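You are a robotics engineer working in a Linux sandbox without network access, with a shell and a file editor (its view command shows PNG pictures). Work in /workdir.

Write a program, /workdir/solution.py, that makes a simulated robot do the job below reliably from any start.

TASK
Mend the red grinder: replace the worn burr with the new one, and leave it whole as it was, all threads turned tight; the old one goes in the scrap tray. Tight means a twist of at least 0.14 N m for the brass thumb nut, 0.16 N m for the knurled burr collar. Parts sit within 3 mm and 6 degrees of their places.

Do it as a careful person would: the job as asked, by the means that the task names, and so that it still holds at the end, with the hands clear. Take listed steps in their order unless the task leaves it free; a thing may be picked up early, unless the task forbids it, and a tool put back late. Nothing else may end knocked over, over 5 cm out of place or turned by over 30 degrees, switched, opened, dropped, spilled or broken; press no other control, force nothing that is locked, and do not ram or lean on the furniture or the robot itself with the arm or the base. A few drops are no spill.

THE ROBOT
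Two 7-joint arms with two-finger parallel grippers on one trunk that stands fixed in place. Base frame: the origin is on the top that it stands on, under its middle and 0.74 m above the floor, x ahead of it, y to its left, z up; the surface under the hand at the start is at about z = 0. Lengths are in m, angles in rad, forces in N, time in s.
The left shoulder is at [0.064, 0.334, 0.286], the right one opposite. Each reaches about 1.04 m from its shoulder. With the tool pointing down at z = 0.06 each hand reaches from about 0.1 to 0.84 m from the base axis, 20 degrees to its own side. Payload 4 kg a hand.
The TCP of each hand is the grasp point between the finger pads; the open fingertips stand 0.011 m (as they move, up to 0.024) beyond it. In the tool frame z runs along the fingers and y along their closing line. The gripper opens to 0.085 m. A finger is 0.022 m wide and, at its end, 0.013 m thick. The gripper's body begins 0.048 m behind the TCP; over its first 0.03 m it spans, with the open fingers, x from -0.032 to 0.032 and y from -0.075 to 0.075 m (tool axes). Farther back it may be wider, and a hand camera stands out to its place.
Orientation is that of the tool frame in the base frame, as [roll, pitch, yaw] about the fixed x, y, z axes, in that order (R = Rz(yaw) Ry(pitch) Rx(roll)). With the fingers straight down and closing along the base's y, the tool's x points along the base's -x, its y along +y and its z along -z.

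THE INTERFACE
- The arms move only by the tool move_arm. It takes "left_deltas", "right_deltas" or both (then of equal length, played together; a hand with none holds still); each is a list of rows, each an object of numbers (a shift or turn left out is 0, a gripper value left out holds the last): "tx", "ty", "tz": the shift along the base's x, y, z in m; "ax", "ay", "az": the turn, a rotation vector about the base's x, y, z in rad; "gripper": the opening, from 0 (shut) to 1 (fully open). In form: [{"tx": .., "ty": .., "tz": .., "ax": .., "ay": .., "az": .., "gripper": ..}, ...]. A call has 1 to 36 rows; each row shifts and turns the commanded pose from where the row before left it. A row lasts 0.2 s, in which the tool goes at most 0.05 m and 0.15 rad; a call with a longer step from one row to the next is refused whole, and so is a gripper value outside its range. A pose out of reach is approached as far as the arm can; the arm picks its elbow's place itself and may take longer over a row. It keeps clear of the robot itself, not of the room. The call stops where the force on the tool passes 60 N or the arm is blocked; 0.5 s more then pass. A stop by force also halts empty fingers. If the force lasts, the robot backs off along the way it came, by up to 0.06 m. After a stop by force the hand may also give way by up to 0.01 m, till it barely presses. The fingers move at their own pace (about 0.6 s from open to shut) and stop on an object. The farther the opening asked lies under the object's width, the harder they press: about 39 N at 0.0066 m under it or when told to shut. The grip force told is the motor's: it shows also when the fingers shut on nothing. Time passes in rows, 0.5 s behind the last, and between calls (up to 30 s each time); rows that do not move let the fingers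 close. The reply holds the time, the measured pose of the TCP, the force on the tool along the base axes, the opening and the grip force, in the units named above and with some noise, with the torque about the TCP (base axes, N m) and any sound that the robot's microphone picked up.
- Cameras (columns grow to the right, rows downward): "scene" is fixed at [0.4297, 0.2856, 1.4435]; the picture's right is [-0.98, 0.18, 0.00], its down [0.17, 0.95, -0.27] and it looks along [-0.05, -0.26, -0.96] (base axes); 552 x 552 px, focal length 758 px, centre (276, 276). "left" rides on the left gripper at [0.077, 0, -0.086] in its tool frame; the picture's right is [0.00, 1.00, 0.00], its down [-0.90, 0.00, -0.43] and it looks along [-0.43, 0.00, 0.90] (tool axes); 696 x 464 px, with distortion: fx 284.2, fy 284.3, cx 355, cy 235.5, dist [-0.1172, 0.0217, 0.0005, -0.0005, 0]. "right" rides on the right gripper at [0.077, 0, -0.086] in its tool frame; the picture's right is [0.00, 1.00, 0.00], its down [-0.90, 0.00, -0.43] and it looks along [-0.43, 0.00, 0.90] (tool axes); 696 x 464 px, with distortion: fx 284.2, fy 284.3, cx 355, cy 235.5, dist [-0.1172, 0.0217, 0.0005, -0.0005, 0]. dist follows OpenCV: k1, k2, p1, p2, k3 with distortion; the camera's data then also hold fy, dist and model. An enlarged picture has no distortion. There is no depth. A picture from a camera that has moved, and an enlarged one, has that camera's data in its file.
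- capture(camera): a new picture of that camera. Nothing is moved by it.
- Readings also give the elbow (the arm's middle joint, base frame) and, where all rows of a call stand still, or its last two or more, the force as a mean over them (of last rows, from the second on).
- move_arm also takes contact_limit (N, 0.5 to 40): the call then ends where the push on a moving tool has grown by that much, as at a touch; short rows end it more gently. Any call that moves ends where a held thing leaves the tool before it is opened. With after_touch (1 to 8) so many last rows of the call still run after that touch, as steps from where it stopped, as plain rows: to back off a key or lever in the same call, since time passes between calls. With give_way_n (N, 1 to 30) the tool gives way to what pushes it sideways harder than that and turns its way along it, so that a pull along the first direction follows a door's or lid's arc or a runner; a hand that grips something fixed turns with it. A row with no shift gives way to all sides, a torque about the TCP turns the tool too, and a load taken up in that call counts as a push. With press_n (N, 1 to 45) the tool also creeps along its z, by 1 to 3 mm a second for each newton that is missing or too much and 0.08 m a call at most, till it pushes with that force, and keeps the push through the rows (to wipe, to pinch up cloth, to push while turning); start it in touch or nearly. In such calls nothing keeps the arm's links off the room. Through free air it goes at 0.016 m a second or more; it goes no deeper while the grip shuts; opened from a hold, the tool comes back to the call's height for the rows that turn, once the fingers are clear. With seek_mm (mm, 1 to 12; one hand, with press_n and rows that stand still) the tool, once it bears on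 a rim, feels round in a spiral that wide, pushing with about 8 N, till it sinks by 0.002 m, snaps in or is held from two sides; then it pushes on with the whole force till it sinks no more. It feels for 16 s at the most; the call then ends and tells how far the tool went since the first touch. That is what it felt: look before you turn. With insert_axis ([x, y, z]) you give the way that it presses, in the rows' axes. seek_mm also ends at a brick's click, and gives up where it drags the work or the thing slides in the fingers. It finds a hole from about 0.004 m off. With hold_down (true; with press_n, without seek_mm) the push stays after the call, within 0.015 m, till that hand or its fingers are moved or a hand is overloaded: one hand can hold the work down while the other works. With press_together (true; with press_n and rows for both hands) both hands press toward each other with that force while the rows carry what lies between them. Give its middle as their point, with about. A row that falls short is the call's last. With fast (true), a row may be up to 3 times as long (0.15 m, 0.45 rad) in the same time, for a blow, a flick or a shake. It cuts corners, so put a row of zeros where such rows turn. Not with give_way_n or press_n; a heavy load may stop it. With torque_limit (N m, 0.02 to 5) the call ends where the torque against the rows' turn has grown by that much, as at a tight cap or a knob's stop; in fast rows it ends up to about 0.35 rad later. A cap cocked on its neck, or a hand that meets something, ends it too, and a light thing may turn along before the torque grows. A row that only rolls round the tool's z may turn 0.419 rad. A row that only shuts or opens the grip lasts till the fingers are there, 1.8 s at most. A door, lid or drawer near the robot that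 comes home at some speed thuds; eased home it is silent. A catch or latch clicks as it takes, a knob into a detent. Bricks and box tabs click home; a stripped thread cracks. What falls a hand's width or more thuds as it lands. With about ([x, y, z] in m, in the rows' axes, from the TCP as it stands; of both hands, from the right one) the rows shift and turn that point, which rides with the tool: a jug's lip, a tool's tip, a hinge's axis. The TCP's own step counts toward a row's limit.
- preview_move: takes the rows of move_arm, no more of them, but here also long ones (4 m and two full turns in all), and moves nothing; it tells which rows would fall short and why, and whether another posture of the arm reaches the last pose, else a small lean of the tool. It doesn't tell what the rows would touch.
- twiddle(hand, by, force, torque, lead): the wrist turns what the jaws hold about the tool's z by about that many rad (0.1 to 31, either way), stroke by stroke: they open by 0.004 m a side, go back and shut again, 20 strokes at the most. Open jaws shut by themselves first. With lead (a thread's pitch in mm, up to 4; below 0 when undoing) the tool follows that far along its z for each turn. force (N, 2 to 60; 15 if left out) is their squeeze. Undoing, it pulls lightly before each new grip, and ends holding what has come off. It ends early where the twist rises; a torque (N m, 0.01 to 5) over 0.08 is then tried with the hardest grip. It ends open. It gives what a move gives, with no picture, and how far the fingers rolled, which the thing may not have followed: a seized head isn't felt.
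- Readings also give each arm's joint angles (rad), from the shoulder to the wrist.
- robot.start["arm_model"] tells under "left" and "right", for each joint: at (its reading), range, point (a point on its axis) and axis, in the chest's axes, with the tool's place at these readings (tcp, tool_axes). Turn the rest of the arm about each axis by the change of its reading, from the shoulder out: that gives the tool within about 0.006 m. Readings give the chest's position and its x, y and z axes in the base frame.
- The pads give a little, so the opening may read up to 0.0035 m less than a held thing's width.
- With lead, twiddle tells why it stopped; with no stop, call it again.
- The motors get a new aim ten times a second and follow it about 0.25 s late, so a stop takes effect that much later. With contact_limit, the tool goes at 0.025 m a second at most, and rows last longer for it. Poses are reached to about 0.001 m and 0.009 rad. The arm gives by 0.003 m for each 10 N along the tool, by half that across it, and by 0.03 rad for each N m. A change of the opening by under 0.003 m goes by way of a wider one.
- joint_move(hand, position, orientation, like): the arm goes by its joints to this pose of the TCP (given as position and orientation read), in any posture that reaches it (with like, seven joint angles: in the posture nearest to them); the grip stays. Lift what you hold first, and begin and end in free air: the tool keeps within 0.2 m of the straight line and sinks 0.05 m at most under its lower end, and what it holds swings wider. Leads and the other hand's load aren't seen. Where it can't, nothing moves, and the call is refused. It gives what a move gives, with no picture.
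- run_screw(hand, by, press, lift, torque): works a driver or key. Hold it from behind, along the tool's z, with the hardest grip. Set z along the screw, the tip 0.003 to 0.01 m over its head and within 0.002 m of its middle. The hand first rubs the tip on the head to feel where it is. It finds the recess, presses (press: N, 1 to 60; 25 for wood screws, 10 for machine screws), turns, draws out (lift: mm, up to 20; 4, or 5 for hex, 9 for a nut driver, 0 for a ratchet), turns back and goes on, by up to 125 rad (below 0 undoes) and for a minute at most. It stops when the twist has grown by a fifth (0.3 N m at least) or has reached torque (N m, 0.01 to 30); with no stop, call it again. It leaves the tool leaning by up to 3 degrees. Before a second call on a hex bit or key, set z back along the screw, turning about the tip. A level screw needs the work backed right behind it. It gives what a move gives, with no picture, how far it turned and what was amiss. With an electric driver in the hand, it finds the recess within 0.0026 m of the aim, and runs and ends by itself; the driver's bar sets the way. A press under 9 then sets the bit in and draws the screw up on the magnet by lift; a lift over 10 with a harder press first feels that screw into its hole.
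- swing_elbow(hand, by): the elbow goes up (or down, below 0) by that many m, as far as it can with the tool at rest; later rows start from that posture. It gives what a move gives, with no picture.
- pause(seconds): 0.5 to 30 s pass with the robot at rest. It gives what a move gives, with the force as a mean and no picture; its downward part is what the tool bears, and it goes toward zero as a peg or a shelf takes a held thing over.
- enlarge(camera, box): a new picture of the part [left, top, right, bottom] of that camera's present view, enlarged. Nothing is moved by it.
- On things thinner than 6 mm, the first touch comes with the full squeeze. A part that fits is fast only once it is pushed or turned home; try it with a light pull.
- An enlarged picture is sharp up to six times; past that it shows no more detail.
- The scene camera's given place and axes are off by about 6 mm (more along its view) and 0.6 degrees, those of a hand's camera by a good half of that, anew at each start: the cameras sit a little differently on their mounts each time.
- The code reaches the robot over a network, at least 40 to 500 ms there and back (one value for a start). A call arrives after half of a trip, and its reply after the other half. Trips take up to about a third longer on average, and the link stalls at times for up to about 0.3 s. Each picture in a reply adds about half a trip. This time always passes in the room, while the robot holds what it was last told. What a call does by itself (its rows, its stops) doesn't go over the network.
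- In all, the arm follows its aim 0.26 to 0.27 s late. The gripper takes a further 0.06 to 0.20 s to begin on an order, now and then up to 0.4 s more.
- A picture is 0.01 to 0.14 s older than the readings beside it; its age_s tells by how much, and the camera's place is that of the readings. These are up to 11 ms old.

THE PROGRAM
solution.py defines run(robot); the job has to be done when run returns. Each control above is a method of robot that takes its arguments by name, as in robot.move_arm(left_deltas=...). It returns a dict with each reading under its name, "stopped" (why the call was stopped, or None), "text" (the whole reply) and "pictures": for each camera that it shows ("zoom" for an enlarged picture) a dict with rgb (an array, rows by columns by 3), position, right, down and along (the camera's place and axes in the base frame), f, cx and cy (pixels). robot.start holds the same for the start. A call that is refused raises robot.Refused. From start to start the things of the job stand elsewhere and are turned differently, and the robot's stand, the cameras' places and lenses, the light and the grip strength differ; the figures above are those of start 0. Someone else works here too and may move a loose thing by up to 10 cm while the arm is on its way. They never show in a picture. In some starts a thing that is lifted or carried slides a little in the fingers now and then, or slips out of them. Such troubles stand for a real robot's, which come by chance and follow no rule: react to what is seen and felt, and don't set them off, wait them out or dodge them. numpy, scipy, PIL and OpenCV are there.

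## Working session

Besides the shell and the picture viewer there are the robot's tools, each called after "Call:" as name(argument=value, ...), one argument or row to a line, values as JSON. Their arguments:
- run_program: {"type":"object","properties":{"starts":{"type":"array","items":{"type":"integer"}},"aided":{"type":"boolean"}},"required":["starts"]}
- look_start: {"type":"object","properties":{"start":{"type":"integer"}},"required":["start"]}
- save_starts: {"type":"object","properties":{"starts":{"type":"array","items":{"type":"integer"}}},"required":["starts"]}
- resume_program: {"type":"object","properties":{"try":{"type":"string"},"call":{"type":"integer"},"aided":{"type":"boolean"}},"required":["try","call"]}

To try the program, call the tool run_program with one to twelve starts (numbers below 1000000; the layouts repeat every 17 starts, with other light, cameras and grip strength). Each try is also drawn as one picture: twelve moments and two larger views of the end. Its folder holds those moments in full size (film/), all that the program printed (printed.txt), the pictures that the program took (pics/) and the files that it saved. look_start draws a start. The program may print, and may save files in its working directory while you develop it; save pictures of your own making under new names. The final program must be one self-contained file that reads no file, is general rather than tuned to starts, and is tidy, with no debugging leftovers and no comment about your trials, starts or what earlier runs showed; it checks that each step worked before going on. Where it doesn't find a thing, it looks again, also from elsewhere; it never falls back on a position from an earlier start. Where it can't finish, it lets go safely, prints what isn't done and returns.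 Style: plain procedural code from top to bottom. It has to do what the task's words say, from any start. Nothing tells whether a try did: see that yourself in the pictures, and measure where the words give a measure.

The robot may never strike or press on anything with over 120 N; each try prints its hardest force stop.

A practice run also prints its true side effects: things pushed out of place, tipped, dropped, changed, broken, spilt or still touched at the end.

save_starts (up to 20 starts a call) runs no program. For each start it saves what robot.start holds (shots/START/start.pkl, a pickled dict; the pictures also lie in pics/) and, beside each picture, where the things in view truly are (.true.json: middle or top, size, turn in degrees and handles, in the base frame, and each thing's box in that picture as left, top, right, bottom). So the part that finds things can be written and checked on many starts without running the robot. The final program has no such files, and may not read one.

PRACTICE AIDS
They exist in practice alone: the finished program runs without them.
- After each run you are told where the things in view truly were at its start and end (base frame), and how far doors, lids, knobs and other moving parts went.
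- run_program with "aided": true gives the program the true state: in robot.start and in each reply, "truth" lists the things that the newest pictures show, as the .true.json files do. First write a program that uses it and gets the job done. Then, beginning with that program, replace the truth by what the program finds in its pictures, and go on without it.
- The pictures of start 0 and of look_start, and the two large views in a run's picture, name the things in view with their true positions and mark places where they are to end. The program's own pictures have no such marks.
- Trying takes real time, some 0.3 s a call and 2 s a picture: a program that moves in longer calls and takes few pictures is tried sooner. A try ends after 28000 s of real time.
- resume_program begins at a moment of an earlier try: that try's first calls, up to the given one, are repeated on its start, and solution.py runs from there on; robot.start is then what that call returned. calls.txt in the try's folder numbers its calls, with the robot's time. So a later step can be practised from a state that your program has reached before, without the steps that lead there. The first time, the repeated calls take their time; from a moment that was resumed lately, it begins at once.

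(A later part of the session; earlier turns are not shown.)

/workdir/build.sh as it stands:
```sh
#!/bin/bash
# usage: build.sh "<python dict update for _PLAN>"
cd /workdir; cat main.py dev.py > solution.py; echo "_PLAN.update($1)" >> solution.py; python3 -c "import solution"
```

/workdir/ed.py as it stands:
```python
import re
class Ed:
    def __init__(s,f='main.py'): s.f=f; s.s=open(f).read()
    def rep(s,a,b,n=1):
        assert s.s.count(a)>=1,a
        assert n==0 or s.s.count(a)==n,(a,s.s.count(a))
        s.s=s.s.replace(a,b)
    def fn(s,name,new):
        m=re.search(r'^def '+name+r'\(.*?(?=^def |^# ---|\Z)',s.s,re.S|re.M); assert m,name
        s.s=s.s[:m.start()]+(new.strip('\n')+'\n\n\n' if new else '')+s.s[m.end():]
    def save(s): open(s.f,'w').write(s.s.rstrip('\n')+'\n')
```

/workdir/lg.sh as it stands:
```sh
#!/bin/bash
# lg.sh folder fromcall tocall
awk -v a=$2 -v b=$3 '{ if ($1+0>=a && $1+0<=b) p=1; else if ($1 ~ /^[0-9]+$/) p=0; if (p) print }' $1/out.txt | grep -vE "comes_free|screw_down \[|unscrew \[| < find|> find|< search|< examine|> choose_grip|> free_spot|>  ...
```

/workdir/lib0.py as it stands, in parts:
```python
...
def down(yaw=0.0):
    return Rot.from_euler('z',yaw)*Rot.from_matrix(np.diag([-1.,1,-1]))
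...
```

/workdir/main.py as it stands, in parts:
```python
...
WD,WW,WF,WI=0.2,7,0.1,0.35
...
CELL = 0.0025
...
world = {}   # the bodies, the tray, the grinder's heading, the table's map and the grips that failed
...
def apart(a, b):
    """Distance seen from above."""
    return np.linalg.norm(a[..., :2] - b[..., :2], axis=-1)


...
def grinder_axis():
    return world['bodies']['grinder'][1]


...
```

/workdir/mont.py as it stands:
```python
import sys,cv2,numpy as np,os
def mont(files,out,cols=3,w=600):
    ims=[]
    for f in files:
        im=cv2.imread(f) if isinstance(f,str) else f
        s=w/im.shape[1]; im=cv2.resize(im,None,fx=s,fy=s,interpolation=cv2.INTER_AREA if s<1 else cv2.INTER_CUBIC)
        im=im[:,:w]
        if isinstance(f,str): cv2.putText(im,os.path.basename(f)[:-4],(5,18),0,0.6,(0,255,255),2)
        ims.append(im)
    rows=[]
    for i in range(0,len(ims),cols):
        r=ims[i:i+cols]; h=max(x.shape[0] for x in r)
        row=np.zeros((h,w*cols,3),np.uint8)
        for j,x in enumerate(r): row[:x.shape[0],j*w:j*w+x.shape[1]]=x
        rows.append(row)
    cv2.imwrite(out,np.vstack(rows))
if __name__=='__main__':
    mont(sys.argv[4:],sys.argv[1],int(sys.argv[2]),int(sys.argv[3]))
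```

View /workdir/v/a.png

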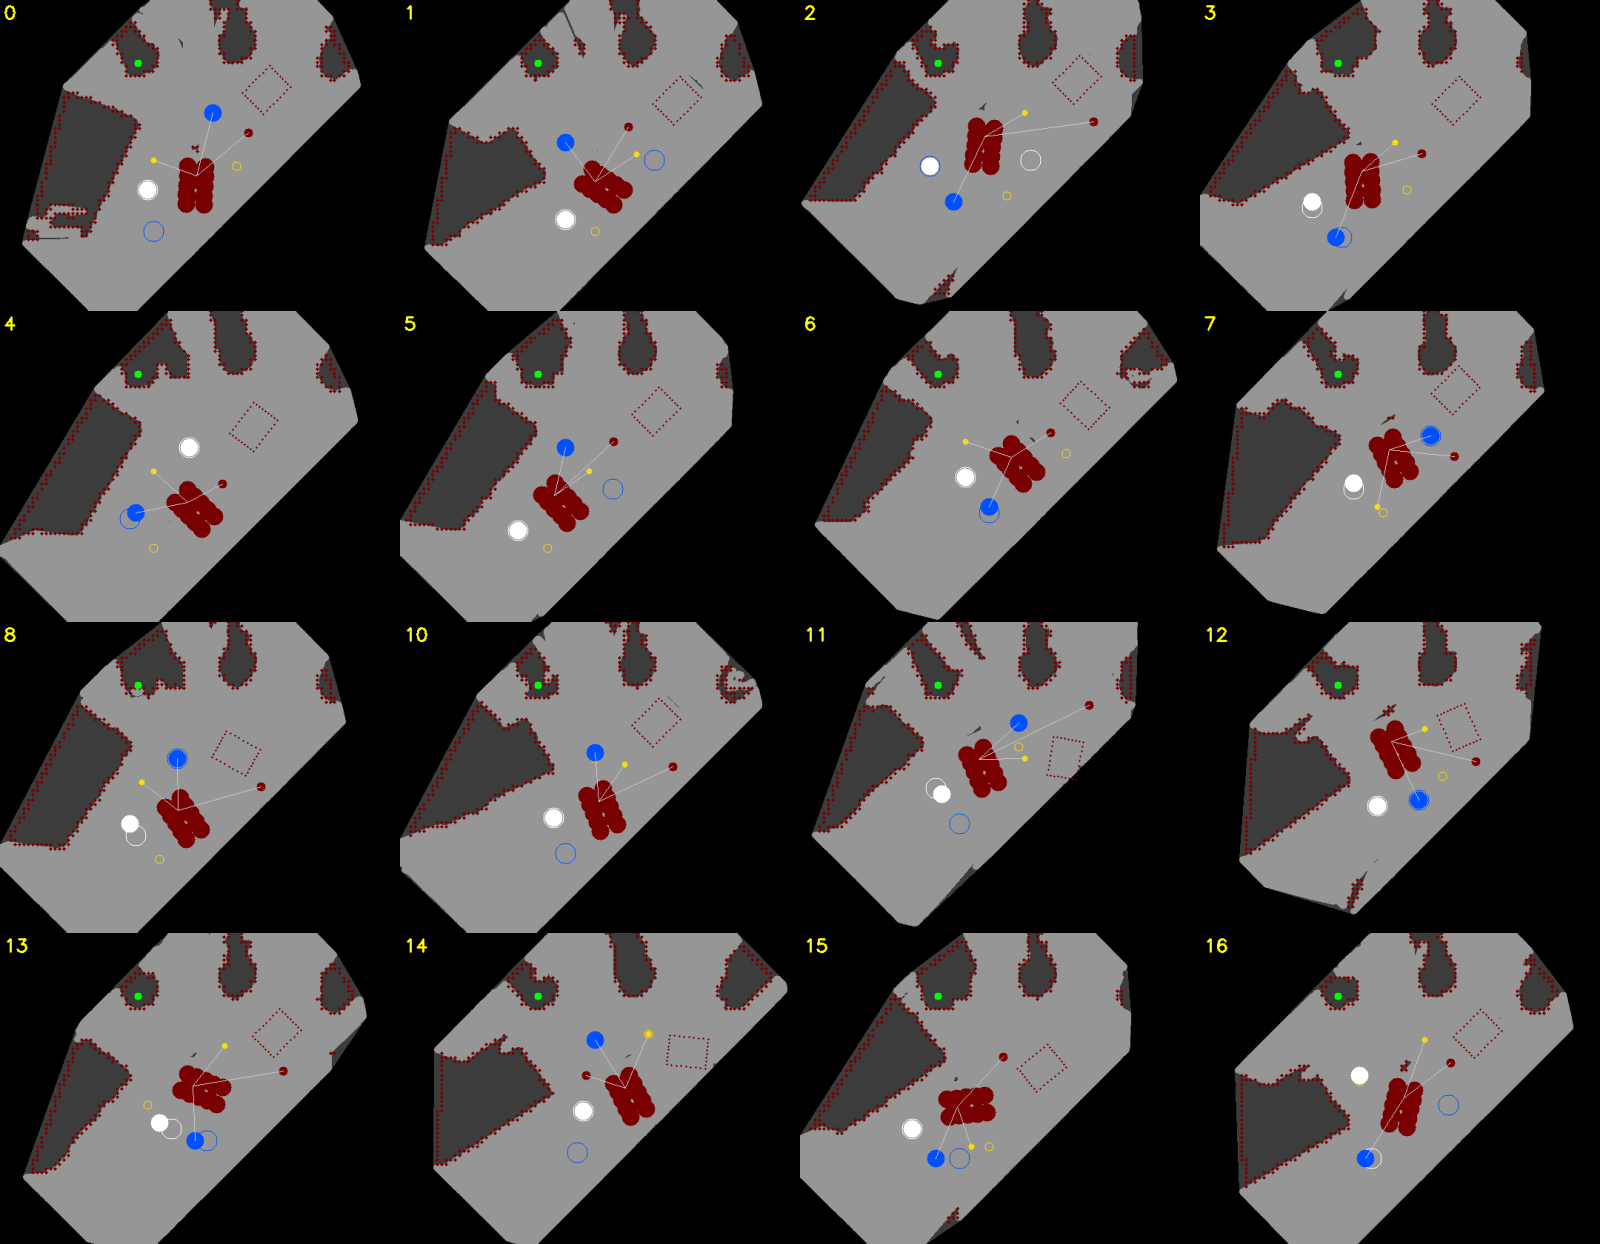

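```bash
cd /workdir && python3 - <<'E'
from ed import Ed
e=Ed()
e.rep("WD,WW,WF,WI=0.2,7,0.1,0.35\n","")
e.rep("""    merit = np.minimum(room, 0.07) - strain - WD * apart(spots, grinder_axis()) - WW * in_the_way
    merit += (WF if name == 'funnel' else WI) * np.minimum(inland, 0.25)  # the funnel hardly rolls
""","""    merit = np.minimum(room, 0.07) + np.minimum(inland, 0.25) / 3
    merit -= strain + 0.2 * apart(spots, grinder_axis()) + 7 * in_the_way
""")
e.rep('''"""A bare point, far from the table's edge and off the ways to other things, and a yaw with room at these leans."""''',
'''"""A point and a yaw at which the hand has room, at these leans, to set the held part down.

    The point is on bare table, well away from its edge and from the ways to the other things.
    """''')
e.rep("""    bare, inland = [cv2.distanceTransform(world[key].astype(np.uint8), cv2.DIST_L2, 3)[::8, ::8] * CELL
                    for key in ('table', 'top')]""","""    bare, inland = [cv2.distanceTransform(world[key].astype(np.uint8), cv2.DIST_L2, 3)[::8, ::8] * CELL
                    for key in ('table', 'table top')]""")
e.rep("world.update(table=table | known & (hull > 0), top=hull)","world['table'], world['table top'] = table | known & (hull > 0), hull")
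e.save()
E
awk 'length>120' main.py; sed -n '/^def free_spot/,/^def park/p' main.py; ./build.sh "p=0.4,most=3,each=1,seed=5,w={'nut':1.6}"
```

```text
def free_spot(leans):
    """A point and a yaw at which the hand has room, at these leans, to set the held part down.

    The point is on bare table, well away from its edge and from the ways to the other things.
    """
    name = arm['held'][0]
    bare, inland = [cv2.distanceTransform(world[key].astype(np.uint8), cv2.DIST_L2, 3)[::8, ::8] * CELL
                    for key in ('table', 'table top')]
    spots, bare, inland = [values[bare > 0.05] for values in (CELLS[::8, ::8], bare, inland)]
    things = obstacles()
    room = np.minimum((apart(spots[:, None], things) - things[:, 2]).min(1), bare - 0.02) - PARTS[name]['radius']
    strain = np.maximum(np.abs(apart(spots, arm['shoulder']) - 0.42) - 0.18, 0)
    strain += np.maximum(0.2 - np.linalg.norm(spots, axis=1), 0)
    loose = [body for body in world['bodies'].values() if span(body)[0] < 0.1]
    ways = unit((np.array([world['tray'][0], *map(middle, loose)]) - grinder_axis())[:, :2])
    sizes = np.maximum([0, *map(girth, loose)], PARTS[name]['radius'])
    in_the_way = (np.maximum(unit((spots - grinder_axis())[:, :2]) @ ways.T - 0.8, 0) * sizes).max(1)
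    merit = np.minimum(room, 0.07) + np.minimum(inland, 0.25) / 3
    merit -= strain + 0.2 * apart(spots, grinder_axis()) + 7 * in_the_way
    best = np.argsort(-merit)[:60]
    choices = [(spots[i], yaw) for i in best for yaw in YAWS]
    cost = 0.002 * np.abs(np.tile(YAWS, len(best)) - YAW_EASY) - np.repeat(merit[best], len(YAWS))
    for lean in leans:
        poses = np.array([placing(spot, yaw, lean) for spot, yaw in choices])
        cost += crowding(poses, wide_enough(arm['reply']['right_opening']))[0] + 0.2 * flip_risk(poses)
    refused = []
    for i in np.argsort(cost):
        spot, yaw = choices[i]
        if all(apart(spot, other) > 0.05 or abs(yaw - turn) > 0.5 for other, turn in refused):
            if all(reachable(placing(spot, yaw, lean)) for lean in leans):
                return spot, yaw
            refused.append((spot, yaw))
    raise Stuck(f'there is no room to set the {name} down')


def park():
```

Call:
run_program(
  starts=[59,60,61,62,63,64,65,66,67,69],
  aided=true,
)

```text
start 59: the program ran to its end; ended at 1041 s after 475 calls; force stops 0; side effects: gr burr worn was dropped, not set down; picture: runs/029_start59/film.png
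truly, at the start (base frame, m): red grinder middle [0.514, -0.182, 0.093], turned 122.0 degrees; new burr middle [0.407, 0.082, 0.012], turned 104.0 degrees; bean funnel middle [0.487, -0.198, 0.223], turned 122.0 degrees; brass thumb nut middle [0.487, -0.198, 0.183], turned 122.0 degrees; knurled burr collar middle [0.487, -0.198, 0.173], turned 122.0 degrees; worn burr middle [0.487, -0.198, 0.164], turned 122.0 degrees; scrap top [0.296, -0.004, 0.004], turned -120.0 degrees
truly, at the end (base frame, m): red grinder middle [0.514, -0.182, 0.093], turned 122.0 degrees; new burr middle [0.487, -0.198, 0.164], turned 104.0 degrees; bean funnel middle [0.487, -0.198, 0.223], turned 159.0 degrees; brass thumb nut middle [0.487, -0.198, 0.183], turned -168.0 degrees; knurled burr collar middle [0.487, -0.198, 0.173], turned -26.0 degrees; worn burr middle [0.33, -0.054, 0.018], turned -105.0 degrees; scrap top [0.319, -0.018, 0.004], turned -118.0 degrees; scrap tray middle [0.319, -0.018, 0.014], turned -118.0 degrees
DROP funnel at [0.5171, -0.3114, 0.2395] call 43
The funnel slipped out of the fingers.
DROP collar at [0.449, -0.1995, 0.2918] call 100
The collar slipped out of the fingers.
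DROP worn burr at [0.2951, -0.0015, 0.1884] call 201
The worn burr slipped out of the fingers.
The grinder is mended, and the worn burr is in the scrap tray.
 472 1033.1  > withdraw
 475 1040.7  END minelbow 0.5047 wall 2025 mount [-2.261, -4.884, 7.058, 0.179, -3.362, -3.755] bias [0.048, 0.725, 0.0] [76.792, 0.052, -86.148] heading 33.0

start 60: the program ran to its end; ended at 976 s after 552 calls; force stops 0; side effects: none; picture: runs/029_start60/film.png
truly, at the start (base frame, m): red grinder middle [0.358, -0.2, 0.093], turned 122.0 degrees; new burr middle [0.324, -0.052, 0.012], turned -19.0 degrees; bean funnel middle [0.332, -0.216, 0.223], turned 122.0 degrees; brass thumb nut middle [0.332, -0.216, 0.183], turned 122.0 degrees; knurled burr collar middle [0.332, -0.216, 0.173], turned 122.0 degrees; scrap top [0.212, 0.156, 0.004], turned 138.0 degrees
truly, at the end (base frame, m): red grinder middle [0.358, -0.2, 0.093], turned 122.0 degrees; new burr middle [0.331, -0.217, 0.164], turned -113.0 degrees; bean funnel middle [0.332, -0.217, 0.223], turned 122.0 degrees; knurled burr collar middle [0.331, -0.217, 0.173], turned 20.0 degrees; worn burr middle [0.209, 0.157, 0.016], turned 123.0 degrees; scrap top [0.212, 0.156, 0.004], turned 138.0 degrees; scrap tray middle [0.212, 0.156, 0.014], turned 138.0 degrees
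DROP nut at [0.2307, -0.0196, 0.0715] call 164
The nut slipped out of the fingers.
The worn burr slipped out of the fingers.
DROP new burr at [0.3263, -0.0741, 0.1295] call 229
The new burr slipped out of the fingers.
DROP collar at [0.2215, -0.1408, 0.1506] call 450
The collar slipped out of the fingers.
The grinder is mended, and the worn burr is in the scrap tray.
 549  971.4  > withdraw
 552  976.2  END minelbow 0.3994 wall 2072 mount [-4.324, -0.243, 0.613, -4.252, -0.178, -0.98] bias [-0.416, -0.569, 0.0] [76.841, -0.058, -86.153] heading 33.0

start 61: the program ran to its end; ended at 1005 s after 546 calls; force stops 0; side effects: none; picture: runs/029_start61/film.png
truly, at the start (base frame, m): red grinder middle [0.486, -0.117, 0.093], turned 108.0 degrees; new burr middle [0.339, 0.123, 0.012], turned 30.0 degrees; bean funnel middle [0.456, -0.127, 0.223], turned 108.0 degrees; knurled burr collar middle [0.456, -0.127, 0.173], turned 108.0 degrees; scrap top [0.191, 0.064, 0.004], turned 135.0 degrees; scrap tray middle [0.191, 0.064, 0.014], turned 135.0 degrees
truly, at the end (base frame, m): red grinder middle [0.485, -0.118, 0.093], turned 108.0 degrees; new burr middle [0.456, -0.127, 0.164], turned 28.0 degrees; bean funnel middle [0.456, -0.127, 0.223], turned 104.0 degrees; knurled burr collar middle [0.456, -0.128, 0.173], turned 174.0 degrees; worn burr middle [0.183, 0.074, 0.018], turned -21.0 degrees; scrap top [0.177, 0.075, 0.004], turned 137.0 degrees; scrap tray middle [0.177, 0.075, 0.014], turned 137.0 degrees
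DROP collar at [0.3101, -0.1231, 0.1577] call 98
The collar slipped out of the fingers.
DROP worn burr at [0.4152, -0.0978, 0.2354] call 299
The worn burr slipped out of the fingers.
The grinder is mended, and the worn burr is in the scrap tray.
 543 1000.1  > withdraw
 546 1005.3  END minelbow 0.4187 wall 2055 mount [-2.778, 0.074, 5.848, -1.12, 2.801, -2.614] bias [0.73, -0.413, 0.0] [76.747, -0.055, -86.216] heading 21.0

start 62: the program ran to its end; ended at 904 s after 471 calls; force stops 0; side effects: none; picture: runs/029_start62/film.png
truly, at the start (base frame, m): red grinder middle [0.344, -0.183, 0.093], turned 114.0 degrees; new burr middle [0.132, 0.176, 0.012], turned -8.0 degrees; bean funnel middle [0.316, -0.196, 0.223], turned 114.0 degrees; brass thumb nut middle [0.316, -0.196, 0.183], turned 114.0 degrees; knurled burr collar middle [0.316, -0.196, 0.173], turned 114.0 degrees; scrap top [0.305, 0.066, 0.004], turned 177.0 degrees; scrap tray middle [0.305, 0.066, 0.014], turned 177.0 degrees
truly, at the end (base frame, m): red grinder middle [0.344, -0.183, 0.093], turned 115.0 degrees; bean funnel middle [0.316, -0.197, 0.223], turned 27.0 degrees; knurled burr collar middle [0.315, -0.196, 0.173], turned -26.0 degrees; worn burr middle [0.304, 0.069, 0.016], turned 159.0 degrees; scrap top [0.305, 0.066, 0.004], turned 177.0 degrees; scrap tray middle [0.305, 0.066, 0.014], turned 177.0 degrees
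DROP funnel at [0.4314, -0.3214, 0.094] call 43
The funnel slipped out of the fingers.
The grinder is mended, and the worn burr is in the scrap tray.
 468  899.1  > withdraw
 471  903.7  END minelbow 0.3461 wall 1995 mount [1.425, -1.876, -8.114, -4.111, 6.91, -13.082] bias [0.123, 0.621, 0.0] [76.839, -0.015, -86.011] heading 24.000000000000004

start 63: the program ran to its end; ended at 1246 s after 613 calls; force stops 0; side effects: none; picture: runs/029_start63/film.png
truly, at the start (base frame, m): red grinder middle [0.283, -0.14, 0.093], turned 114.0 degrees; new burr middle [0.323, 0.131, 0.012], turned 2.0 degrees; bean funnel middle [0.254, -0.152, 0.223], turned 114.0 degrees; brass thumb nut middle [0.254, -0.152, 0.183], turned 114.0 degrees; knurled burr collar middle [0.254, -0.152, 0.173], turned 114.0 degrees; worn burr middle [0.254, -0.152, 0.164], turned 114.0 degrees; scrap top [0.208, 0.072, 0.004], turned -156.0 degrees
truly, at the end (base frame, m): red grinder middle [0.283, -0.141, 0.093], turned 114.0 degrees; new burr middle [0.254, -0.153, 0.164], turned 19.0 degrees; bean funnel middle [0.254, -0.154, 0.223], turned -129.0 degrees; knurled burr collar middle [0.255, -0.153, 0.173], turned 68.0 degrees; worn burr middle [0.208, 0.072, 0.016], turned -175.0 degrees; scrap top [0.208, 0.072, 0.004], turned -156.0 degrees; scrap tray middle [0.208, 0.072, 0.014], turned -156.0 degrees
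DROP funnel at [0.3303, -0.1682, 0.2798] call 44
The funnel slipped out of the fingers.
DROP collar at [0.3101, -0.1272, 0.277] call 178
The collar slipped out of the fingers.
DROP nut at [0.2106, -0.0397, 0.099] call 350
The nut slipped out of the fingers.
The grinder is mended, and the worn burr is in the scrap tray.
 610 1240.5  > withdraw
 613 1245.6  END minelbow 0.4741 wall 2515 mount [0.249, 5.202, -1.23, -0.051, 6.403, 3.275] bias [-0.285, -1.077, 0.0] [77.585, 0.133, -85.813] heading 27.0

start 64: the program ran to its end; ended at 693 s after 299 calls; force stops 0; side effects: none; picture: runs/029_start64/film.png
truly, at the start (base frame, m): red grinder middle [0.378, -0.118, 0.093], turned 158.0 degrees; new burr middle [0.318, 0.157, 0.012], turned -38.0 degrees; bean funnel middle [0.366, -0.147, 0.223], turned 158.0 degrees; brass thumb nut middle [0.366, -0.147, 0.183], turned 158.0 degrees; knurled burr collar middle [0.366, -0.147, 0.173], turned 158.0 degrees; scrap top [0.191, 0.134, 0.004], turned 135.0 degrees; scrap tray middle [0.191, 0.134, 0.014], turned 135.0 degrees
truly, at the end (base frame, m): red grinder middle [0.374, -0.119, 0.093], turned 161.0 degrees; new burr middle [0.318, 0.157, 0.012], turned -38.0 degrees; bean funnel middle [0.49, -0.259, 0.028], turned 158.0 degrees; brass thumb nut middle [0.401, -0.15, 0.15], turned -92.0 degrees; knurled burr collar middle [0.19, -0.06, 0.033], turned -87.0 degrees; worn burr middle [0.364, -0.149, 0.164], turned 161.0 degrees; scrap top [0.191, 0.134, 0.004], turned 135.0 degrees; leaflet middle [0.432, -0.579, 0.133], turned 139.0 degrees
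DROP nut at [0.4126, -0.1521, 0.2481] call 161
The nut slipped out of the fingers.
Stopped: the nut was not found. Not done: take off the nut, take off the worn burr, fit the new burr, fit the nut, fit the collar, fit the funnel, check the worn burr
 298  691.8  > withdraw
 299  693.0  END minelbow 0.4929 wall 1413 mount [-1.851, 3.117, -6.843, 1.968, 1.565, -0.419] bias [0.702, -0.508, 0.0] [76.795, 0.053, -86.183] heading 69.0

start 65: the program ran to its end; ended at 1842 s after 972 calls; force stops 0; side effects: gr burr worn was dropped, not set down; picture: runs/029_start65/film.png
truly, at the start (base frame, m): red grinder middle [0.401, -0.025, 0.093], turned 113.0 degrees; new burr middle [0.329, -0.17, 0.012], turned 47.0 degrees; bean funnel middle [0.372, -0.037, 0.223], turned 113.0 degrees; knurled burr collar middle [0.372, -0.037, 0.173], turned 113.0 degrees; scrap top [0.253, 0.171, 0.004], turned -96.0 degrees; scrap tray middle [0.253, 0.171, 0.014], turned -96.0 degrees
truly, at the end (base frame, m): red grinder middle [0.401, -0.025, 0.093], turned 114.0 degrees; new burr middle [0.373, -0.037, 0.164], turned 148.0 degrees; bean funnel middle [0.45, -0.18, 0.028], turned 114.0 degrees; brass thumb nut middle [0.291, -0.181, 0.01], turned -69.0 degrees; knurled burr collar middle [0.169, -0.092, 0.033], turned -148.0 degrees; worn burr middle [0.253, 0.17, 0.016], turned 71.0 degrees; scrap top [0.253, 0.171, 0.004], turned -96.0 degrees
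DROP collar at [0.286, -0.0646, 0.2396] call 82
The collar slipped out of the fingers.
DROP nut at [0.2823, 0.0002, 0.1798] call 328
The nut slipped out of the fingers.
DROP worn burr at [0.2521, 0.172, 0.0729] call 374
The worn burr slipped out of the fingers.
The nut slipped out of the fingers.
Stopped: the nut could not be fitted. Not done: fit the nut, fit the collar, fit the funnel, check the worn burr
 969 1837.3  > withdraw
 972 1842.2  END minelbow 0.4203 wall 3236 mount [-3.112, 1.04, -5.638, -1.47, 2.567, -3.444] bias [-0.653, 0.556, 0.0] [76.946, -0.032, -86.186] heading 24.000000000000004

start 66: the program ran to its end; ended at 831 s after 486 calls; force stops 0; side effects: none; picture: runs/029_start66/film.png
truly, at the start (base frame, m): red grinder middle [0.435, -0.234, 0.093], turned -175.0 degrees; new burr middle [0.269, -0.115, 0.012], turned -178.0 degrees; bean funnel middle [0.437, -0.266, 0.223], turned -175.0 degrees; brass thumb nut middle [0.437, -0.266, 0.183], turned -175.0 degrees; knurled burr collar middle [0.437, -0.266, 0.173], turned -175.0 degrees; scrap top [0.307, 0.016, 0.004], turned -51.0 degrees; scrap tray middle [0.307, 0.016, 0.014], turned -51.0 degrees
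truly, at the end (base frame, m): red grinder middle [0.433, -0.235, 0.093], turned -174.0 degrees; new burr middle [0.437, -0.267, 0.164], turned 164.0 degrees; bean funnel middle [0.437, -0.266, 0.223], turned -77.0 degrees; brass thumb nut middle [0.437, -0.267, 0.183], turned -78.0 degrees; knurled burr collar middle [0.437, -0.267, 0.173], turned 49.0 degrees; worn burr middle [0.307, 0.016, 0.016], turned 172.0 degrees; scrap top [0.307, 0.016, 0.004], turned -51.0 degrees; scrap tray middle [0.307, 0.016, 0.014], turned -51.0 degrees
DROP worn burr at [0.3062, 0.0137, 0.0717] call 201
The worn burr slipped out of the fingers.
DROP new burr at [0.4374, -0.2659, 0.2512] call 237
The new burr slipped out of the fingers.
DROP funnel at [0.4372, -0.2665, 0.299] call 396
The funnel slipped out of the fingers.
The grinder is mended, and the worn burr is in the scrap tray.
 483  826.3  > withdraw
 486  830.7  END minelbow 0.4453 wall 1738 mount [0.565, 0.217, -4.857, -10.216, 0.271, -1.644] bias [-0.606, 0.597, 0.0] [76.88, 0.075, -86.188] heading 96.00000000000001

start 67: the program ran to its end; ended at 1228 s after 690 calls; force stops 0; side effects: none; picture: runs/029_start67/film.png
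truly, at the start (base frame, m): red grinder middle [0.439, -0.118, 0.093], turned 77.0 degrees; new burr middle [0.29, 0.046, 0.012], turned -40.0 degrees; bean funnel middle [0.408, -0.111, 0.223], turned 77.0 degrees; knurled burr collar middle [0.408, -0.111, 0.173], turned 77.0 degrees; scrap top [0.191, 0.134, 0.004], turned 135.0 degrees; scrap tray middle [0.191, 0.134, 0.014], turned 135.0 degrees
truly, at the end (base frame, m): red grinder middle [0.437, -0.12, 0.093], turned 78.0 degrees; new burr middle [0.406, -0.113, 0.164], turned -111.0 degrees; bean funnel middle [0.406, -0.113, 0.223], turned -8.0 degrees; knurled burr collar middle [0.406, -0.113, 0.173], turned -100.0 degrees; worn burr middle [0.189, 0.137, 0.016], turned 81.0 degrees; scrap top [0.191, 0.134, 0.004], turned 135.0 degrees; scrap tray middle [0.191, 0.134, 0.014], turned 135.0 degrees
DROP collar at [0.238, -0.0707, 0.3008] call 100
The collar slipped out of the fingers.
DROP nut at [0.4861, -0.1681, 0.181] call 192
The nut slipped out of the fingers.
DROP new burr at [0.3305, -0.0062, 0.1765] call 443
The new burr slipped out of the fingers.
The grinder is mended, and the worn burr is in the scrap tray.
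 687 1223.0  > withdraw
 690 1227.9  END minelbow 0.3456 wall 2504 mount [2.43, -0.68, -2.689, -7.657, 1.871, -7.342] bias [0.794, 0.323, 0.0] [76.756, -0.017, -85.96] heading 348.0

start 69: the program ran to its end; ended at 1009 s after 495 calls; force stops 0; side effects: none; picture: runs/029_start69/film.png
truly, at the start (base frame, m): red grinder middle [0.481, -0.116, 0.093], turned 146.0 degrees; new burr middle [0.277, -0.029, 0.012], turned 162.0 degrees; bean funnel middle [0.463, -0.142, 0.223], turned 146.0 degrees; knurled burr collar middle [0.463, -0.142, 0.173], turned 146.0 degrees; scrap top [0.191, 0.134, 0.004], turned 135.0 degrees; leaflet middle [0.478, -0.546, 0.133], turned 122.0 degrees; scrap tray middle [0.191, 0.134, 0.014], turned 135.0 degrees
truly, at the end (base frame, m): red grinder middle [0.481, -0.116, 0.093], turned 146.0 degrees; new burr middle [0.463, -0.142, 0.164], turned 119.0 degrees; bean funnel middle [0.463, -0.142, 0.223], turned -46.0 degrees; knurled burr collar middle [0.463, -0.142, 0.173], turned 138.0 degrees; worn burr middle [0.19, 0.144, 0.016], turned 156.0 degrees; scrap top [0.191, 0.134, 0.004], turned 135.0 degrees; scrap tray middle [0.191, 0.134, 0.014], turned 135.0 degrees
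DROP funnel at [0.3247, -0.1553, 0.2182] call 43
The funnel slipped out of the fingers.
DROP collar at [0.563, -0.2709, 0.1294] call 129
The collar slipped out of the fingers.
DROP new burr at [0.3695, -0.0847, 0.1581] call 288
The new burr slipped out of the fingers.
The grinder is mended, and the worn burr is in the scrap tray.
 495 1007.4     go_up [0.1875, 0.1429, 0.4019] F [0.6, 0.5, 0.0] M -0.04 o 0.0847 j7 -0.145 j5 -0.545 e 0.6315 stops so far: 1
 495 1009.1  END minelbow 0.3875 wall 2071 mount [-0.272, -0.833, -2.622, -4.805, -4.558, -0.487] bias [0.661, 0.573, 0.0] [77.001, 0.139, -86.162] heading 57.00000000000001
```

```bash
cd /workdir && cp main_v5.py solution.py; ./lg.sh runs/029_start64 155 215 170; echo ......; ./lg.sh runs/029_start69 484 500 220
```

```text
157 < unscrew True
158 > park
159 < free_spot [[0.53, -0.16, 0.0],-2.400]
DROP nut at [0.4126, -0.1521, 0.2481] call 161
The nut slipped out of the fingers.
165 examine_axis #22 0.26 <nut [363.9, -149.2, 173.8] t0> err [-37.2, 0.8, 31.3] t90
165 > search nut
165 > examine_top nut
169 examine_top #24 0.41 <nut [409.0, -151.4, 147.6] t90> err [0.6, -1.2, -2.4] t90
169 > changed_places nut
179 < changed_places [[0.148, -0.03, 0.0], [0.443, -0.26, 0.0], [0.478, -0.218, 0.0], [0.17, -0.1, 0.0], [-0.15, -0.225, 0.0], [0.233, -0.048, 0.0], [0.285, -0.095, 0.0],
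182 examine #29 0.12 <nut [170.6, -32.9, 10.4] t90> err [-230.6, 109.6, -139.6] t90
185 examine #30 0.20 <nut [460.1, -261.0, -0.0] t0> err [59.1, -111.0, -142.5] t90
188 examine #31 0.28 <nut [473.3, -241.7, 5.4] t52> err [74.8, -86.3, -140.0] t90
191 examine #32 0.24 <nut [495.0, -228.5, 10.3] t89> err [88.1, -83.0, -139.6] t90
191 examine #32 0.36 <nut [483.5, -218.1, 15.1] t103> err [86.2, -61.8, -136.6] t90
194 examine #33 0.00 <nut [169.1, -70.5, 5.4] t52> err [-236.1, 75.3, -140.0] t90
197 examine #34 0.14 <nut [-126.4, -241.4, 5.4] t52> err [-529.3, -85.8, -140.0] t90
200 examine #35 0.20 <nut [206.1, -59.8, 5.4] t52> err [-190.1, 93.7, -140.0] t90
203 examine #36 0.24 <nut [292.1, -105.5, 5.4] t52> err [-109.3, 38.6, -140.0] t90
207 examine #37 0.29 <nut [405.4, -110.6, 26.3] t89> err [0.9, 32.7, -123.6] t90
211 examine #38 0.27 <nut [434.7, -127.8, 10.2] t89> err [26.6, 24.6, -139.7] t90
211 examine #38 0.22 <nut [412.6, -119.2, 14.2] t103> err [17.4, 35.2, -137.5] t90
214 examine #39 0.21 <nut [392.9, -216.9, 21.4] t52> err [-9.3, -61.2, -124.0] t90
......
484 set_opening [0.4613, -0.1416, 0.2426] F [-0.02, -0.13, 0.23] o 0.0755 e 0.6316 
485 back_off [0.4611, -0.1416, 0.3035] F [0.1, 0.2, -1.0] o 0.0755 e 0.6434 
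486 travel [0.4627, -0.1417, 0.296] F [0.3, 0.4, -0.4] o 0.0755 e 0.64 
487 see_axis #76 0.76 <grinder [463.4, -142.2, 0.0] t0>
488 examine_axis #77 0.91 <funnel [462.4, -141.6, 195.0] t0> err [-0.6, 0.4, -0.0] t0
488 > remove worn burr
490 travel [0.1888, 0.1453, 0.1405] F [-0.2, 0.6, -0.9] o 0.0755 e 0.5737 
491 settle [0.19, 0.1439, 0.1418] F [-0.3, 0.2, 0.1] o 0.0755 e 0.5754 
492 examine #78 0.85 <worn burr [189.6, 143.5, 4.1] t0> err [-0.3, -0.5, 0.1] t0
The grinder is mended, and the worn burr is in the scrap tray.
492 > withdraw
493 set_opening [0.19, 0.1439, 0.1416] F [-0.02, 0.0, -0.13] o 0.0847 e 0.5754 
494 go_up [0.189, 0.1426, 0.1924] F [-0.3, -0.2, 0.2] o 0.0847 e 0.5941 
495 go_up [0.1875, 0.1429, 0.4019] F [0.6, 0.5, 0.0] o 0.0847 e 0.6315 
495 END minelbow 0.3875 wall 2071 mount [-0.272, -0.833, -2.622, -4.805, -4.558, -0.487] bias [0.661, 0.573, 0.0] [77.001, 0.139, -86.162] heading 57.00000000000001
```

```bash
cd /workdir && ./lg.sh runs/029_start65 440 680 150
```

```text
443 examine_top #79 0.22 <nut [403.9, -71.2, 189.5] t37> err [117.0, -32.8, 187.5] t180
443 > changed_places nut
452 < changed_places [[0.118, -0.078, 0.0], [0.405, -0.165, 0.0], [-0.062, -0.293, 0.0], [0.175, -0.138, 0.0], [-0.15, -0.195, 0.0], [-0.115, -0.238, 
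455 examine #84 0.37 <nut [135.8, -83.2, 10.3] t89> err [-143.9, -53.3, 2.4] t180
458 examine #85 0.48 <nut [142.1, -98.8, 0.0] t0> err [-143.9, -64.8, -0.5] t180
458 examine #85 0.32 <nut [134.1, -94.6, 15.3] t22> err [-149.6, -62.1, 14.3] t180
462 examine #86 0.23 <nut [404.2, -165.4, 0.0] t0> err [118.2, -131.4, -0.5] t180
491 examine #87 0.00 <nut [186.2, -116.5, 10.4] t90> err [-104.8, -77.0, 2.4] t180
494 examine #88 0.00 <nut [-180.4, -203.0, 5.4] t52> err [-461.3, -166.1, 2.0] t180
497 examine #89 0.15 <nut [-139.6, -254.6, 5.4] t52> err [-419.8, -221.7, 2.0] t180
499 travel [0.2747, -0.0105, 0.1307] F [-0.3, 0.3, 0.8] o 0.0852 e 0.4203
500 swing e [0.3092, -0.2704, 0.6206] [0.2741, -0.0108, 0.1309] None
502 examine #90 0.74 <nut [285.9, -33.1, 15.0] t180> err [-0.1, 0.9, -0.5] t180
505 examine #91 0.45 <nut [285.9, -33.2, 15.0] t179> err [-0.0, 0.9, -0.5] t180
505 examine #91 0.45 <nut [286.1, -33.3, 14.5] t178> err [-0.0, 0.9, -1.0] t180
508 examine #92 0.72 <nut [285.8, -33.5, 15.0] t180> err [-0.2, 0.5, -0.5] t180
511 examine #93 0.73 <nut [285.8, -33.5, 15.0] t180> err [-0.2, 0.6, -0.5] t180
511 > pick <nut [285.8, -33.5, 15.0] t180>
512 < choose_grip [-3.9, 0.838, 0.0]
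518 pick #94 0.83 <nut [285.7, -33.4, 15.0] t180> err [-0.3, 0.6, -0.5] t180
520 close_on [0.2748, -0.0231, 0.0377] F [-0.2, 0.7, 0.5] o 0.0365 e 0.5309 TOUCH8 
528 examine #95 0.83 <nut [285.8, -33.4, 15.0] t180> err [-0.2, 0.5, -0.5] t180
532 examine #96 0.83 <nut [285.7, -33.4, 15.1] t179> err [-0.2, 0.6, -0.4] t180
532 > pick <nut [285.7, -33.4, 15.1] t179>
533 < choose_grip [-0.6, -0.663, -0.005]
541 pick #97 0.70 <nut [285.7, -33.3, 15.2] t179> err [-0.2, 0.7, -0.3] t180
543 close_on [0.2711, -0.0226, 0.03] F [-1.4, -0.7, -0.8] o 0.0365 e 0.5312 TOUCH8 
555 examine #98 0.69 <nut [293.5, -37.6, 15.0] t180> err [0.4, -0.6, -0.5] t180
558 examine #99 0.74 <nut [293.6, -37.4, 15.3] t179> err [0.5, -0.4, -0.2] t180
558 > pick <nut [293.6, -37.4, 15.3] t179>
564 < choose_grip [-3.9, 0.419, 0.005]
567 travel [0.284, -0.0287, 0.119] F [-3.0, 0.1, -1.1] o 0.0369 e 0.6494 TOUCH14 
567 > go_home
570 > by_joints [0.38, -0.2, 0.45, -1.571, 0.0] [0.400,0.200,0]
576 travel [0.2849, -0.0286, 0.1472] F [-0.5, -0.1, 0.4] o 0.0369 e 0.6611 TOUCH8 
582 examine #100 0.80 <nut [293.6, -37.1, 15.0] t180> err [0.5, -0.1, -0.5] t180
586 examine #101 0.75 <nut [293.7, -37.3, 15.4] t180> err [0.6, -0.3, -0.1] t180
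586 > pick <nut [293.7, -37.3, 15.4] t180>
592 < choose_grip [-1.2, -0.663, 0.0]
596 travel [0.2886, -0.0265, 0.1543] F [0.2, -0.1, 0.3] o 0.0369 e 0.6068 TOUCH7 
596 > go_home
598 > by_joints [0.38, -0.2, 0.45, -1.571, 0.0] [0.400,0.200,0]
603 travel [0.29, -0.0259, 0.1555] F [-0.1, -0.3, 0.3] o 0.0369 e 0.6036 TOUCH13 
609 examine #102 0.78 <nut [293.4, -37.5, 15.0] t180> err [0.4, -0.4, -0.5] t180
613 examine #103 0.70 <nut [293.6, -37.4, 15.2] t179> err [0.5, -0.3, -0.3] t180
613 > pick <nut [293.6, -37.4, 15.2] t179>
619 < choose_grip [-0.6, -0.349, -0.005]
623 pick #104 0.71 <nut [293.4, -37.3, 15.3] t179> err [0.4, -0.3, -0.2] t180
625 close_on [0.2835, -0.0303, 0.0387] F [-1.2, -0.2, 0.6] o 0.0369 e 0.603 TOUCH8 
632 examine #105 0.77 <nut [293.4, -37.3, 15.0] t180> err [0.4, -0.2, -0.5] t180
636 examine #106 0.70 <nut [293.8, -37.4, 15.7] t180> err [0.7, -0.4, 0.2] t180
636 > pick <nut [293.8, -37.4, 15.7] t180>
643 < choose_grip [-3.3, 0.419, 0.0]
650 pick #107 0.84 <nut [293.4, -37.6, 15.8] t179> err [0.3, -0.5, 0.3] t180
652 close_on [0.2854, -0.0349, 0.0356] F [0.7, 0.0, 1.1] o 0.0369 e 0.612 TOUCH8 
662 examine #108 0.78 <nut [293.5, -37.1, 15.0] t180> err [0.5, -0.1, -0.5] t180
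666 examine #109 0.75 <nut [293.7, -37.2, 15.3] t179> err [0.6, -0.1, -0.2] t180
666 > pick <nut [293.7, -37.2, 15.3] t179>
674 < choose_grip [-2.4, 0.419, 0.0]
679 travel [0.2882, -0.0424, 0.0672] F [-0.7, 0.6, 0.9] o 0.0369 e 0.6477 TOUCH23 
679 > go_home
```

```bash
cd /workdir && ./lg.sh runs/029_start65 680 980 130 | grep -v "examine #" | head -90; ./lg.sh runs/029_start65 425 443 150; cat show.py; python3 show.py runs/029_start65 v/a.png 4 400 80 81 90 92 94 97 99 104; grep -n "stops so far" runs/029_start69/out.txt | head -2 | cut -c1-400
```

```text
682 > by_joints [0.38, -0.2, 0.45, -1.571, 0.0] [0.400,0.200,0]
687 travel [0.2875, -0.0424, 0.0669] F [-0.9, -0.8, 1.9] o 0.0369 e 0.6539 TOUCH23 
699 > pick <nut [293.5, -37.3, 15.2] t179>
706 < choose_grip [-4.2, 0.838, 0.0]
714 travel [0.2846, -0.0245, 0.1464] F [-1.6, 0.3, 0.8] o 0.0369 e 0.5621 TOUCH8 
714 > go_home
717 > by_joints [0.38, -0.2, 0.45, -1.571, 0.0] [0.400,0.200,0]
724 travel [0.2852, -0.0249, 0.1473] F [-0.3, 0.0, 1.0] o 0.0369 e 0.5733 TOUCH8 
738 > pick <nut [293.6, -37.3, 15.2] t180>
747 < choose_grip [-0.6, -0.663, 0.0]
751 travel [0.2838, -0.0304, 0.1416] F [-0.8, 0.9, 0.5] o 0.0369 e 0.549 TOUCH9 
751 > go_home
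753 > by_joints [0.38, -0.2, 0.45, -1.571, 0.0] [0.400,0.200,0]
759 travel [0.2847, -0.0313, 0.143] F [-1.5, -0.8, 1.8] o 0.0369 e 0.6348 TOUCH9 
769 > pick <nut [293.6, -37.5, 15.2] t180>
779 < choose_grip [-2.1, 0.419, 0.005]
784 travel [0.2866, -0.0478, 0.1475] F [0.1, -0.4, 0.6] o 0.0369 e 0.6999 TOUCH8 
784 > go_home
786 > by_joints [0.38, -0.2, 0.45, -1.571, 0.0] [0.400,0.200,0]
791 travel [0.2872, -0.0496, 0.1473] F [0.4, -0.9, 1.0] o 0.0369 e 0.699 TOUCH15 
802 > pick <nut [293.6, -37.2, 15.2] t180>
812 < choose_grip [-4.2, 0.419, 0.005]
820 travel [0.2877, -0.0252, 0.1506] F [-2.4, 0.4, 1.3] o 0.0369 e 0.6389 TOUCH7 
820 > go_home
822 > by_joints [0.38, -0.2, 0.45, -1.571, 0.0] [0.400,0.200,0]
829 travel [0.2879, -0.0254, 0.1509] F [-1.2, -0.6, 0.4] o 0.0369 e 0.6459 TOUCH7 
843 > pick <nut [293.7, -37.3, 15.1] t179>
853 < choose_grip [-1.2, -0.663, 0.0]
857 travel [0.2875, -0.0242, 0.1521] F [-1.5, 1.2, 2.3] o 0.0369 e 0.5905 TOUCH8 
857 > go_home
859 > by_joints [0.38, -0.2, 0.45, -1.571, 0.0] [0.400,0.200,0]
864 travel [0.2901, -0.0255, 0.1555] F [-0.8, -0.2, 0.6] o 0.0369 e 0.6044 TOUCH13 
874 > pick <nut [293.5, -37.2, 15.3] t180>
884 < choose_grip [-3.0, 0.419, 0.005]
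891 pick #122 0.86 <nut [293.6, -37.5, 15.3] t179> err [0.5, -0.5, -0.2] t180
893 close_on [0.2798, -0.0402, 0.0289] F [0.1, 0.2, 0.2] o 0.0369 e 0.6009
901 > park
903 < free_spot [[0.29, -0.18, 0.0],-1.200]
907 set_down [0.2945, -0.1921, 0.0292] F [0.1, 0.3, 0.6] o 0.0189 e 0.6226 TOUCH25 
917 > pick <nut [290.1, -180.3, 15.2] t180>
918 < choose_grip [-1.2, -0.663, 0.0]
925 pick #125 0.82 <nut [290.2, -180.0, 15.3] t180> err [0.3, 1.0, -0.2] t180
927 close_on [0.2859, -0.1702, 0.028] F [-0.2, 0.4, 0.5] o 0.0366 e 0.5748
935 > park
939 < free_spot [[0.19, 0.02, 0.0],-3.900]
944 set_down [0.1766, 0.034, 0.025] F [-0.4, 0.2, 0.8] o 0.0192 e 0.499 TOUCH25 
955 > pick <nut [185.1, 26.3, 10.1] t90>
956 < choose_grip [-2.324, 0.0, 0.0]
959 pick #128 0.82 <nut [185.4, 26.4, 10.1] t90> err [0.8, 0.3, 0.1] t90
961 close_on [0.1908, 0.0208, 0.0261] F [1.0, -0.1, -0.7] o 0.0312 e 0.6223
963 > park
965 < free_spot [[0.29, -0.18, 0.0],-1.200]
967 set_down [0.2911, -0.1808, 0.0259] F [0.5, -0.1, 0.7] o 0.0151 e 0.6319 TOUCH25 
Stopped: the nut could not be fitted. Not done: fit the nut, fit the collar, fit the funnel, check the worn burr
969 > withdraw
972 END minelbow 0.4203 wall 3236 mount [-3.112, 1.04, -5.638, -1.47, 2.567, -3.444] bias [-0.653, 0.556, 0.0] [76.946, -0.032, -8
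429 pick #76 0.67 <nut [292.2, -1.1, 0.1] t0> err [0.2, 0.9, -0.4] t0
431 close_on [0.2819, 0.007, 0.0279] F [-0.6, -0.7, 0.1] o 0.037 e 0.5307
435 travel [0.2819, 0.0057, 0.2145] F [-0.5, 0.1, 0.0] o 0.0001 e 0.6367 stopped in row 5 (right hand): the held thing left the tool; 
The nut slipped out of the fingers.
439 examine_axis #77 0.22 <nut [372.4, -36.7, 175.2] t0> err [86.4, -2.7, 174.7] t180
439 > search nut
439 > examine_top nut
443 examine_top #79 0.22 <nut [403.9, -71.2, 189.5] t37> err [117.0, -32.8, 187.5] t180
443 > changed_places nut
"""usage: show.py run_folder out cols w idx..."""
import sys,pickle,cv2,numpy as np
import main as M
from mont import mont
def load(folder):
    D=pickle.load(open(folder+'/log2.pkl','rb'))
    M.world.update(D['world']); M.camera.update(D['camera']); M.arm['held']=None
    return D
def pic(D,i,dev=False):
    p=dict(D['log'][i]); p['rgb']=cv2.imdecode(p['rgb'],1)
    if dev:
        M.arm['reply']={'right_opening':p['opening']}
        q=M.develop(p); q.update({k:p[k] for k in('eye','axes','tcp','tool')}); return q
    return p
def drawn(D,i,fits=True):
    p=pic(D,i); im=p['rgb'][:,:,::-1].copy()
    im=np.clip(255*(im/255.)**0.7,0,255).astype(np.uint8)
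    for bodies,others,score in (p.get('fits',[])[-1:] if fits else []):
        for u,v in M.project(p,M.outline(p,bodies,others)[0]): cv2.circle(im,(int(u*16),int(v*16)),18,(0,255,0),-1,16,4)
        cv2.putText(im,f'{bodies[0][0]} {score:.2f}',(5,50),0,0.8,(0,255,255),2)
    cv2.putText(im,f'#{i}',(5,22),0,0.8,(0,255,255),2)
    return im
if __name__=='__main__':
    D=load(sys.argv[1]); mont([drawn(D,int(i)) for i in sys.argv[5:]],sys.argv[2],int(sys.argv[3]),int(sys.argv[4]))
174: 269  585.3      set_down [0.1906, 0.1357, 0.0649] F [-0.8, 0.7, -1.2] M 0.0 o 0.0329 j7 0.211 j5 -0.812 e 0.551 stops so far: 1 stopped in row 6 (right hand): the arm was blocked (arm near the robot's body); the commanded pose is now the measured one
175: 270  587.0      set_opening [0.1906, 0.1358, 0.0649] F [-0.04, 0.24, -0.33] M -0.01 o 0.0491 j7 0.211 j5 -0.812 e 0.551 stops so far: 1
```

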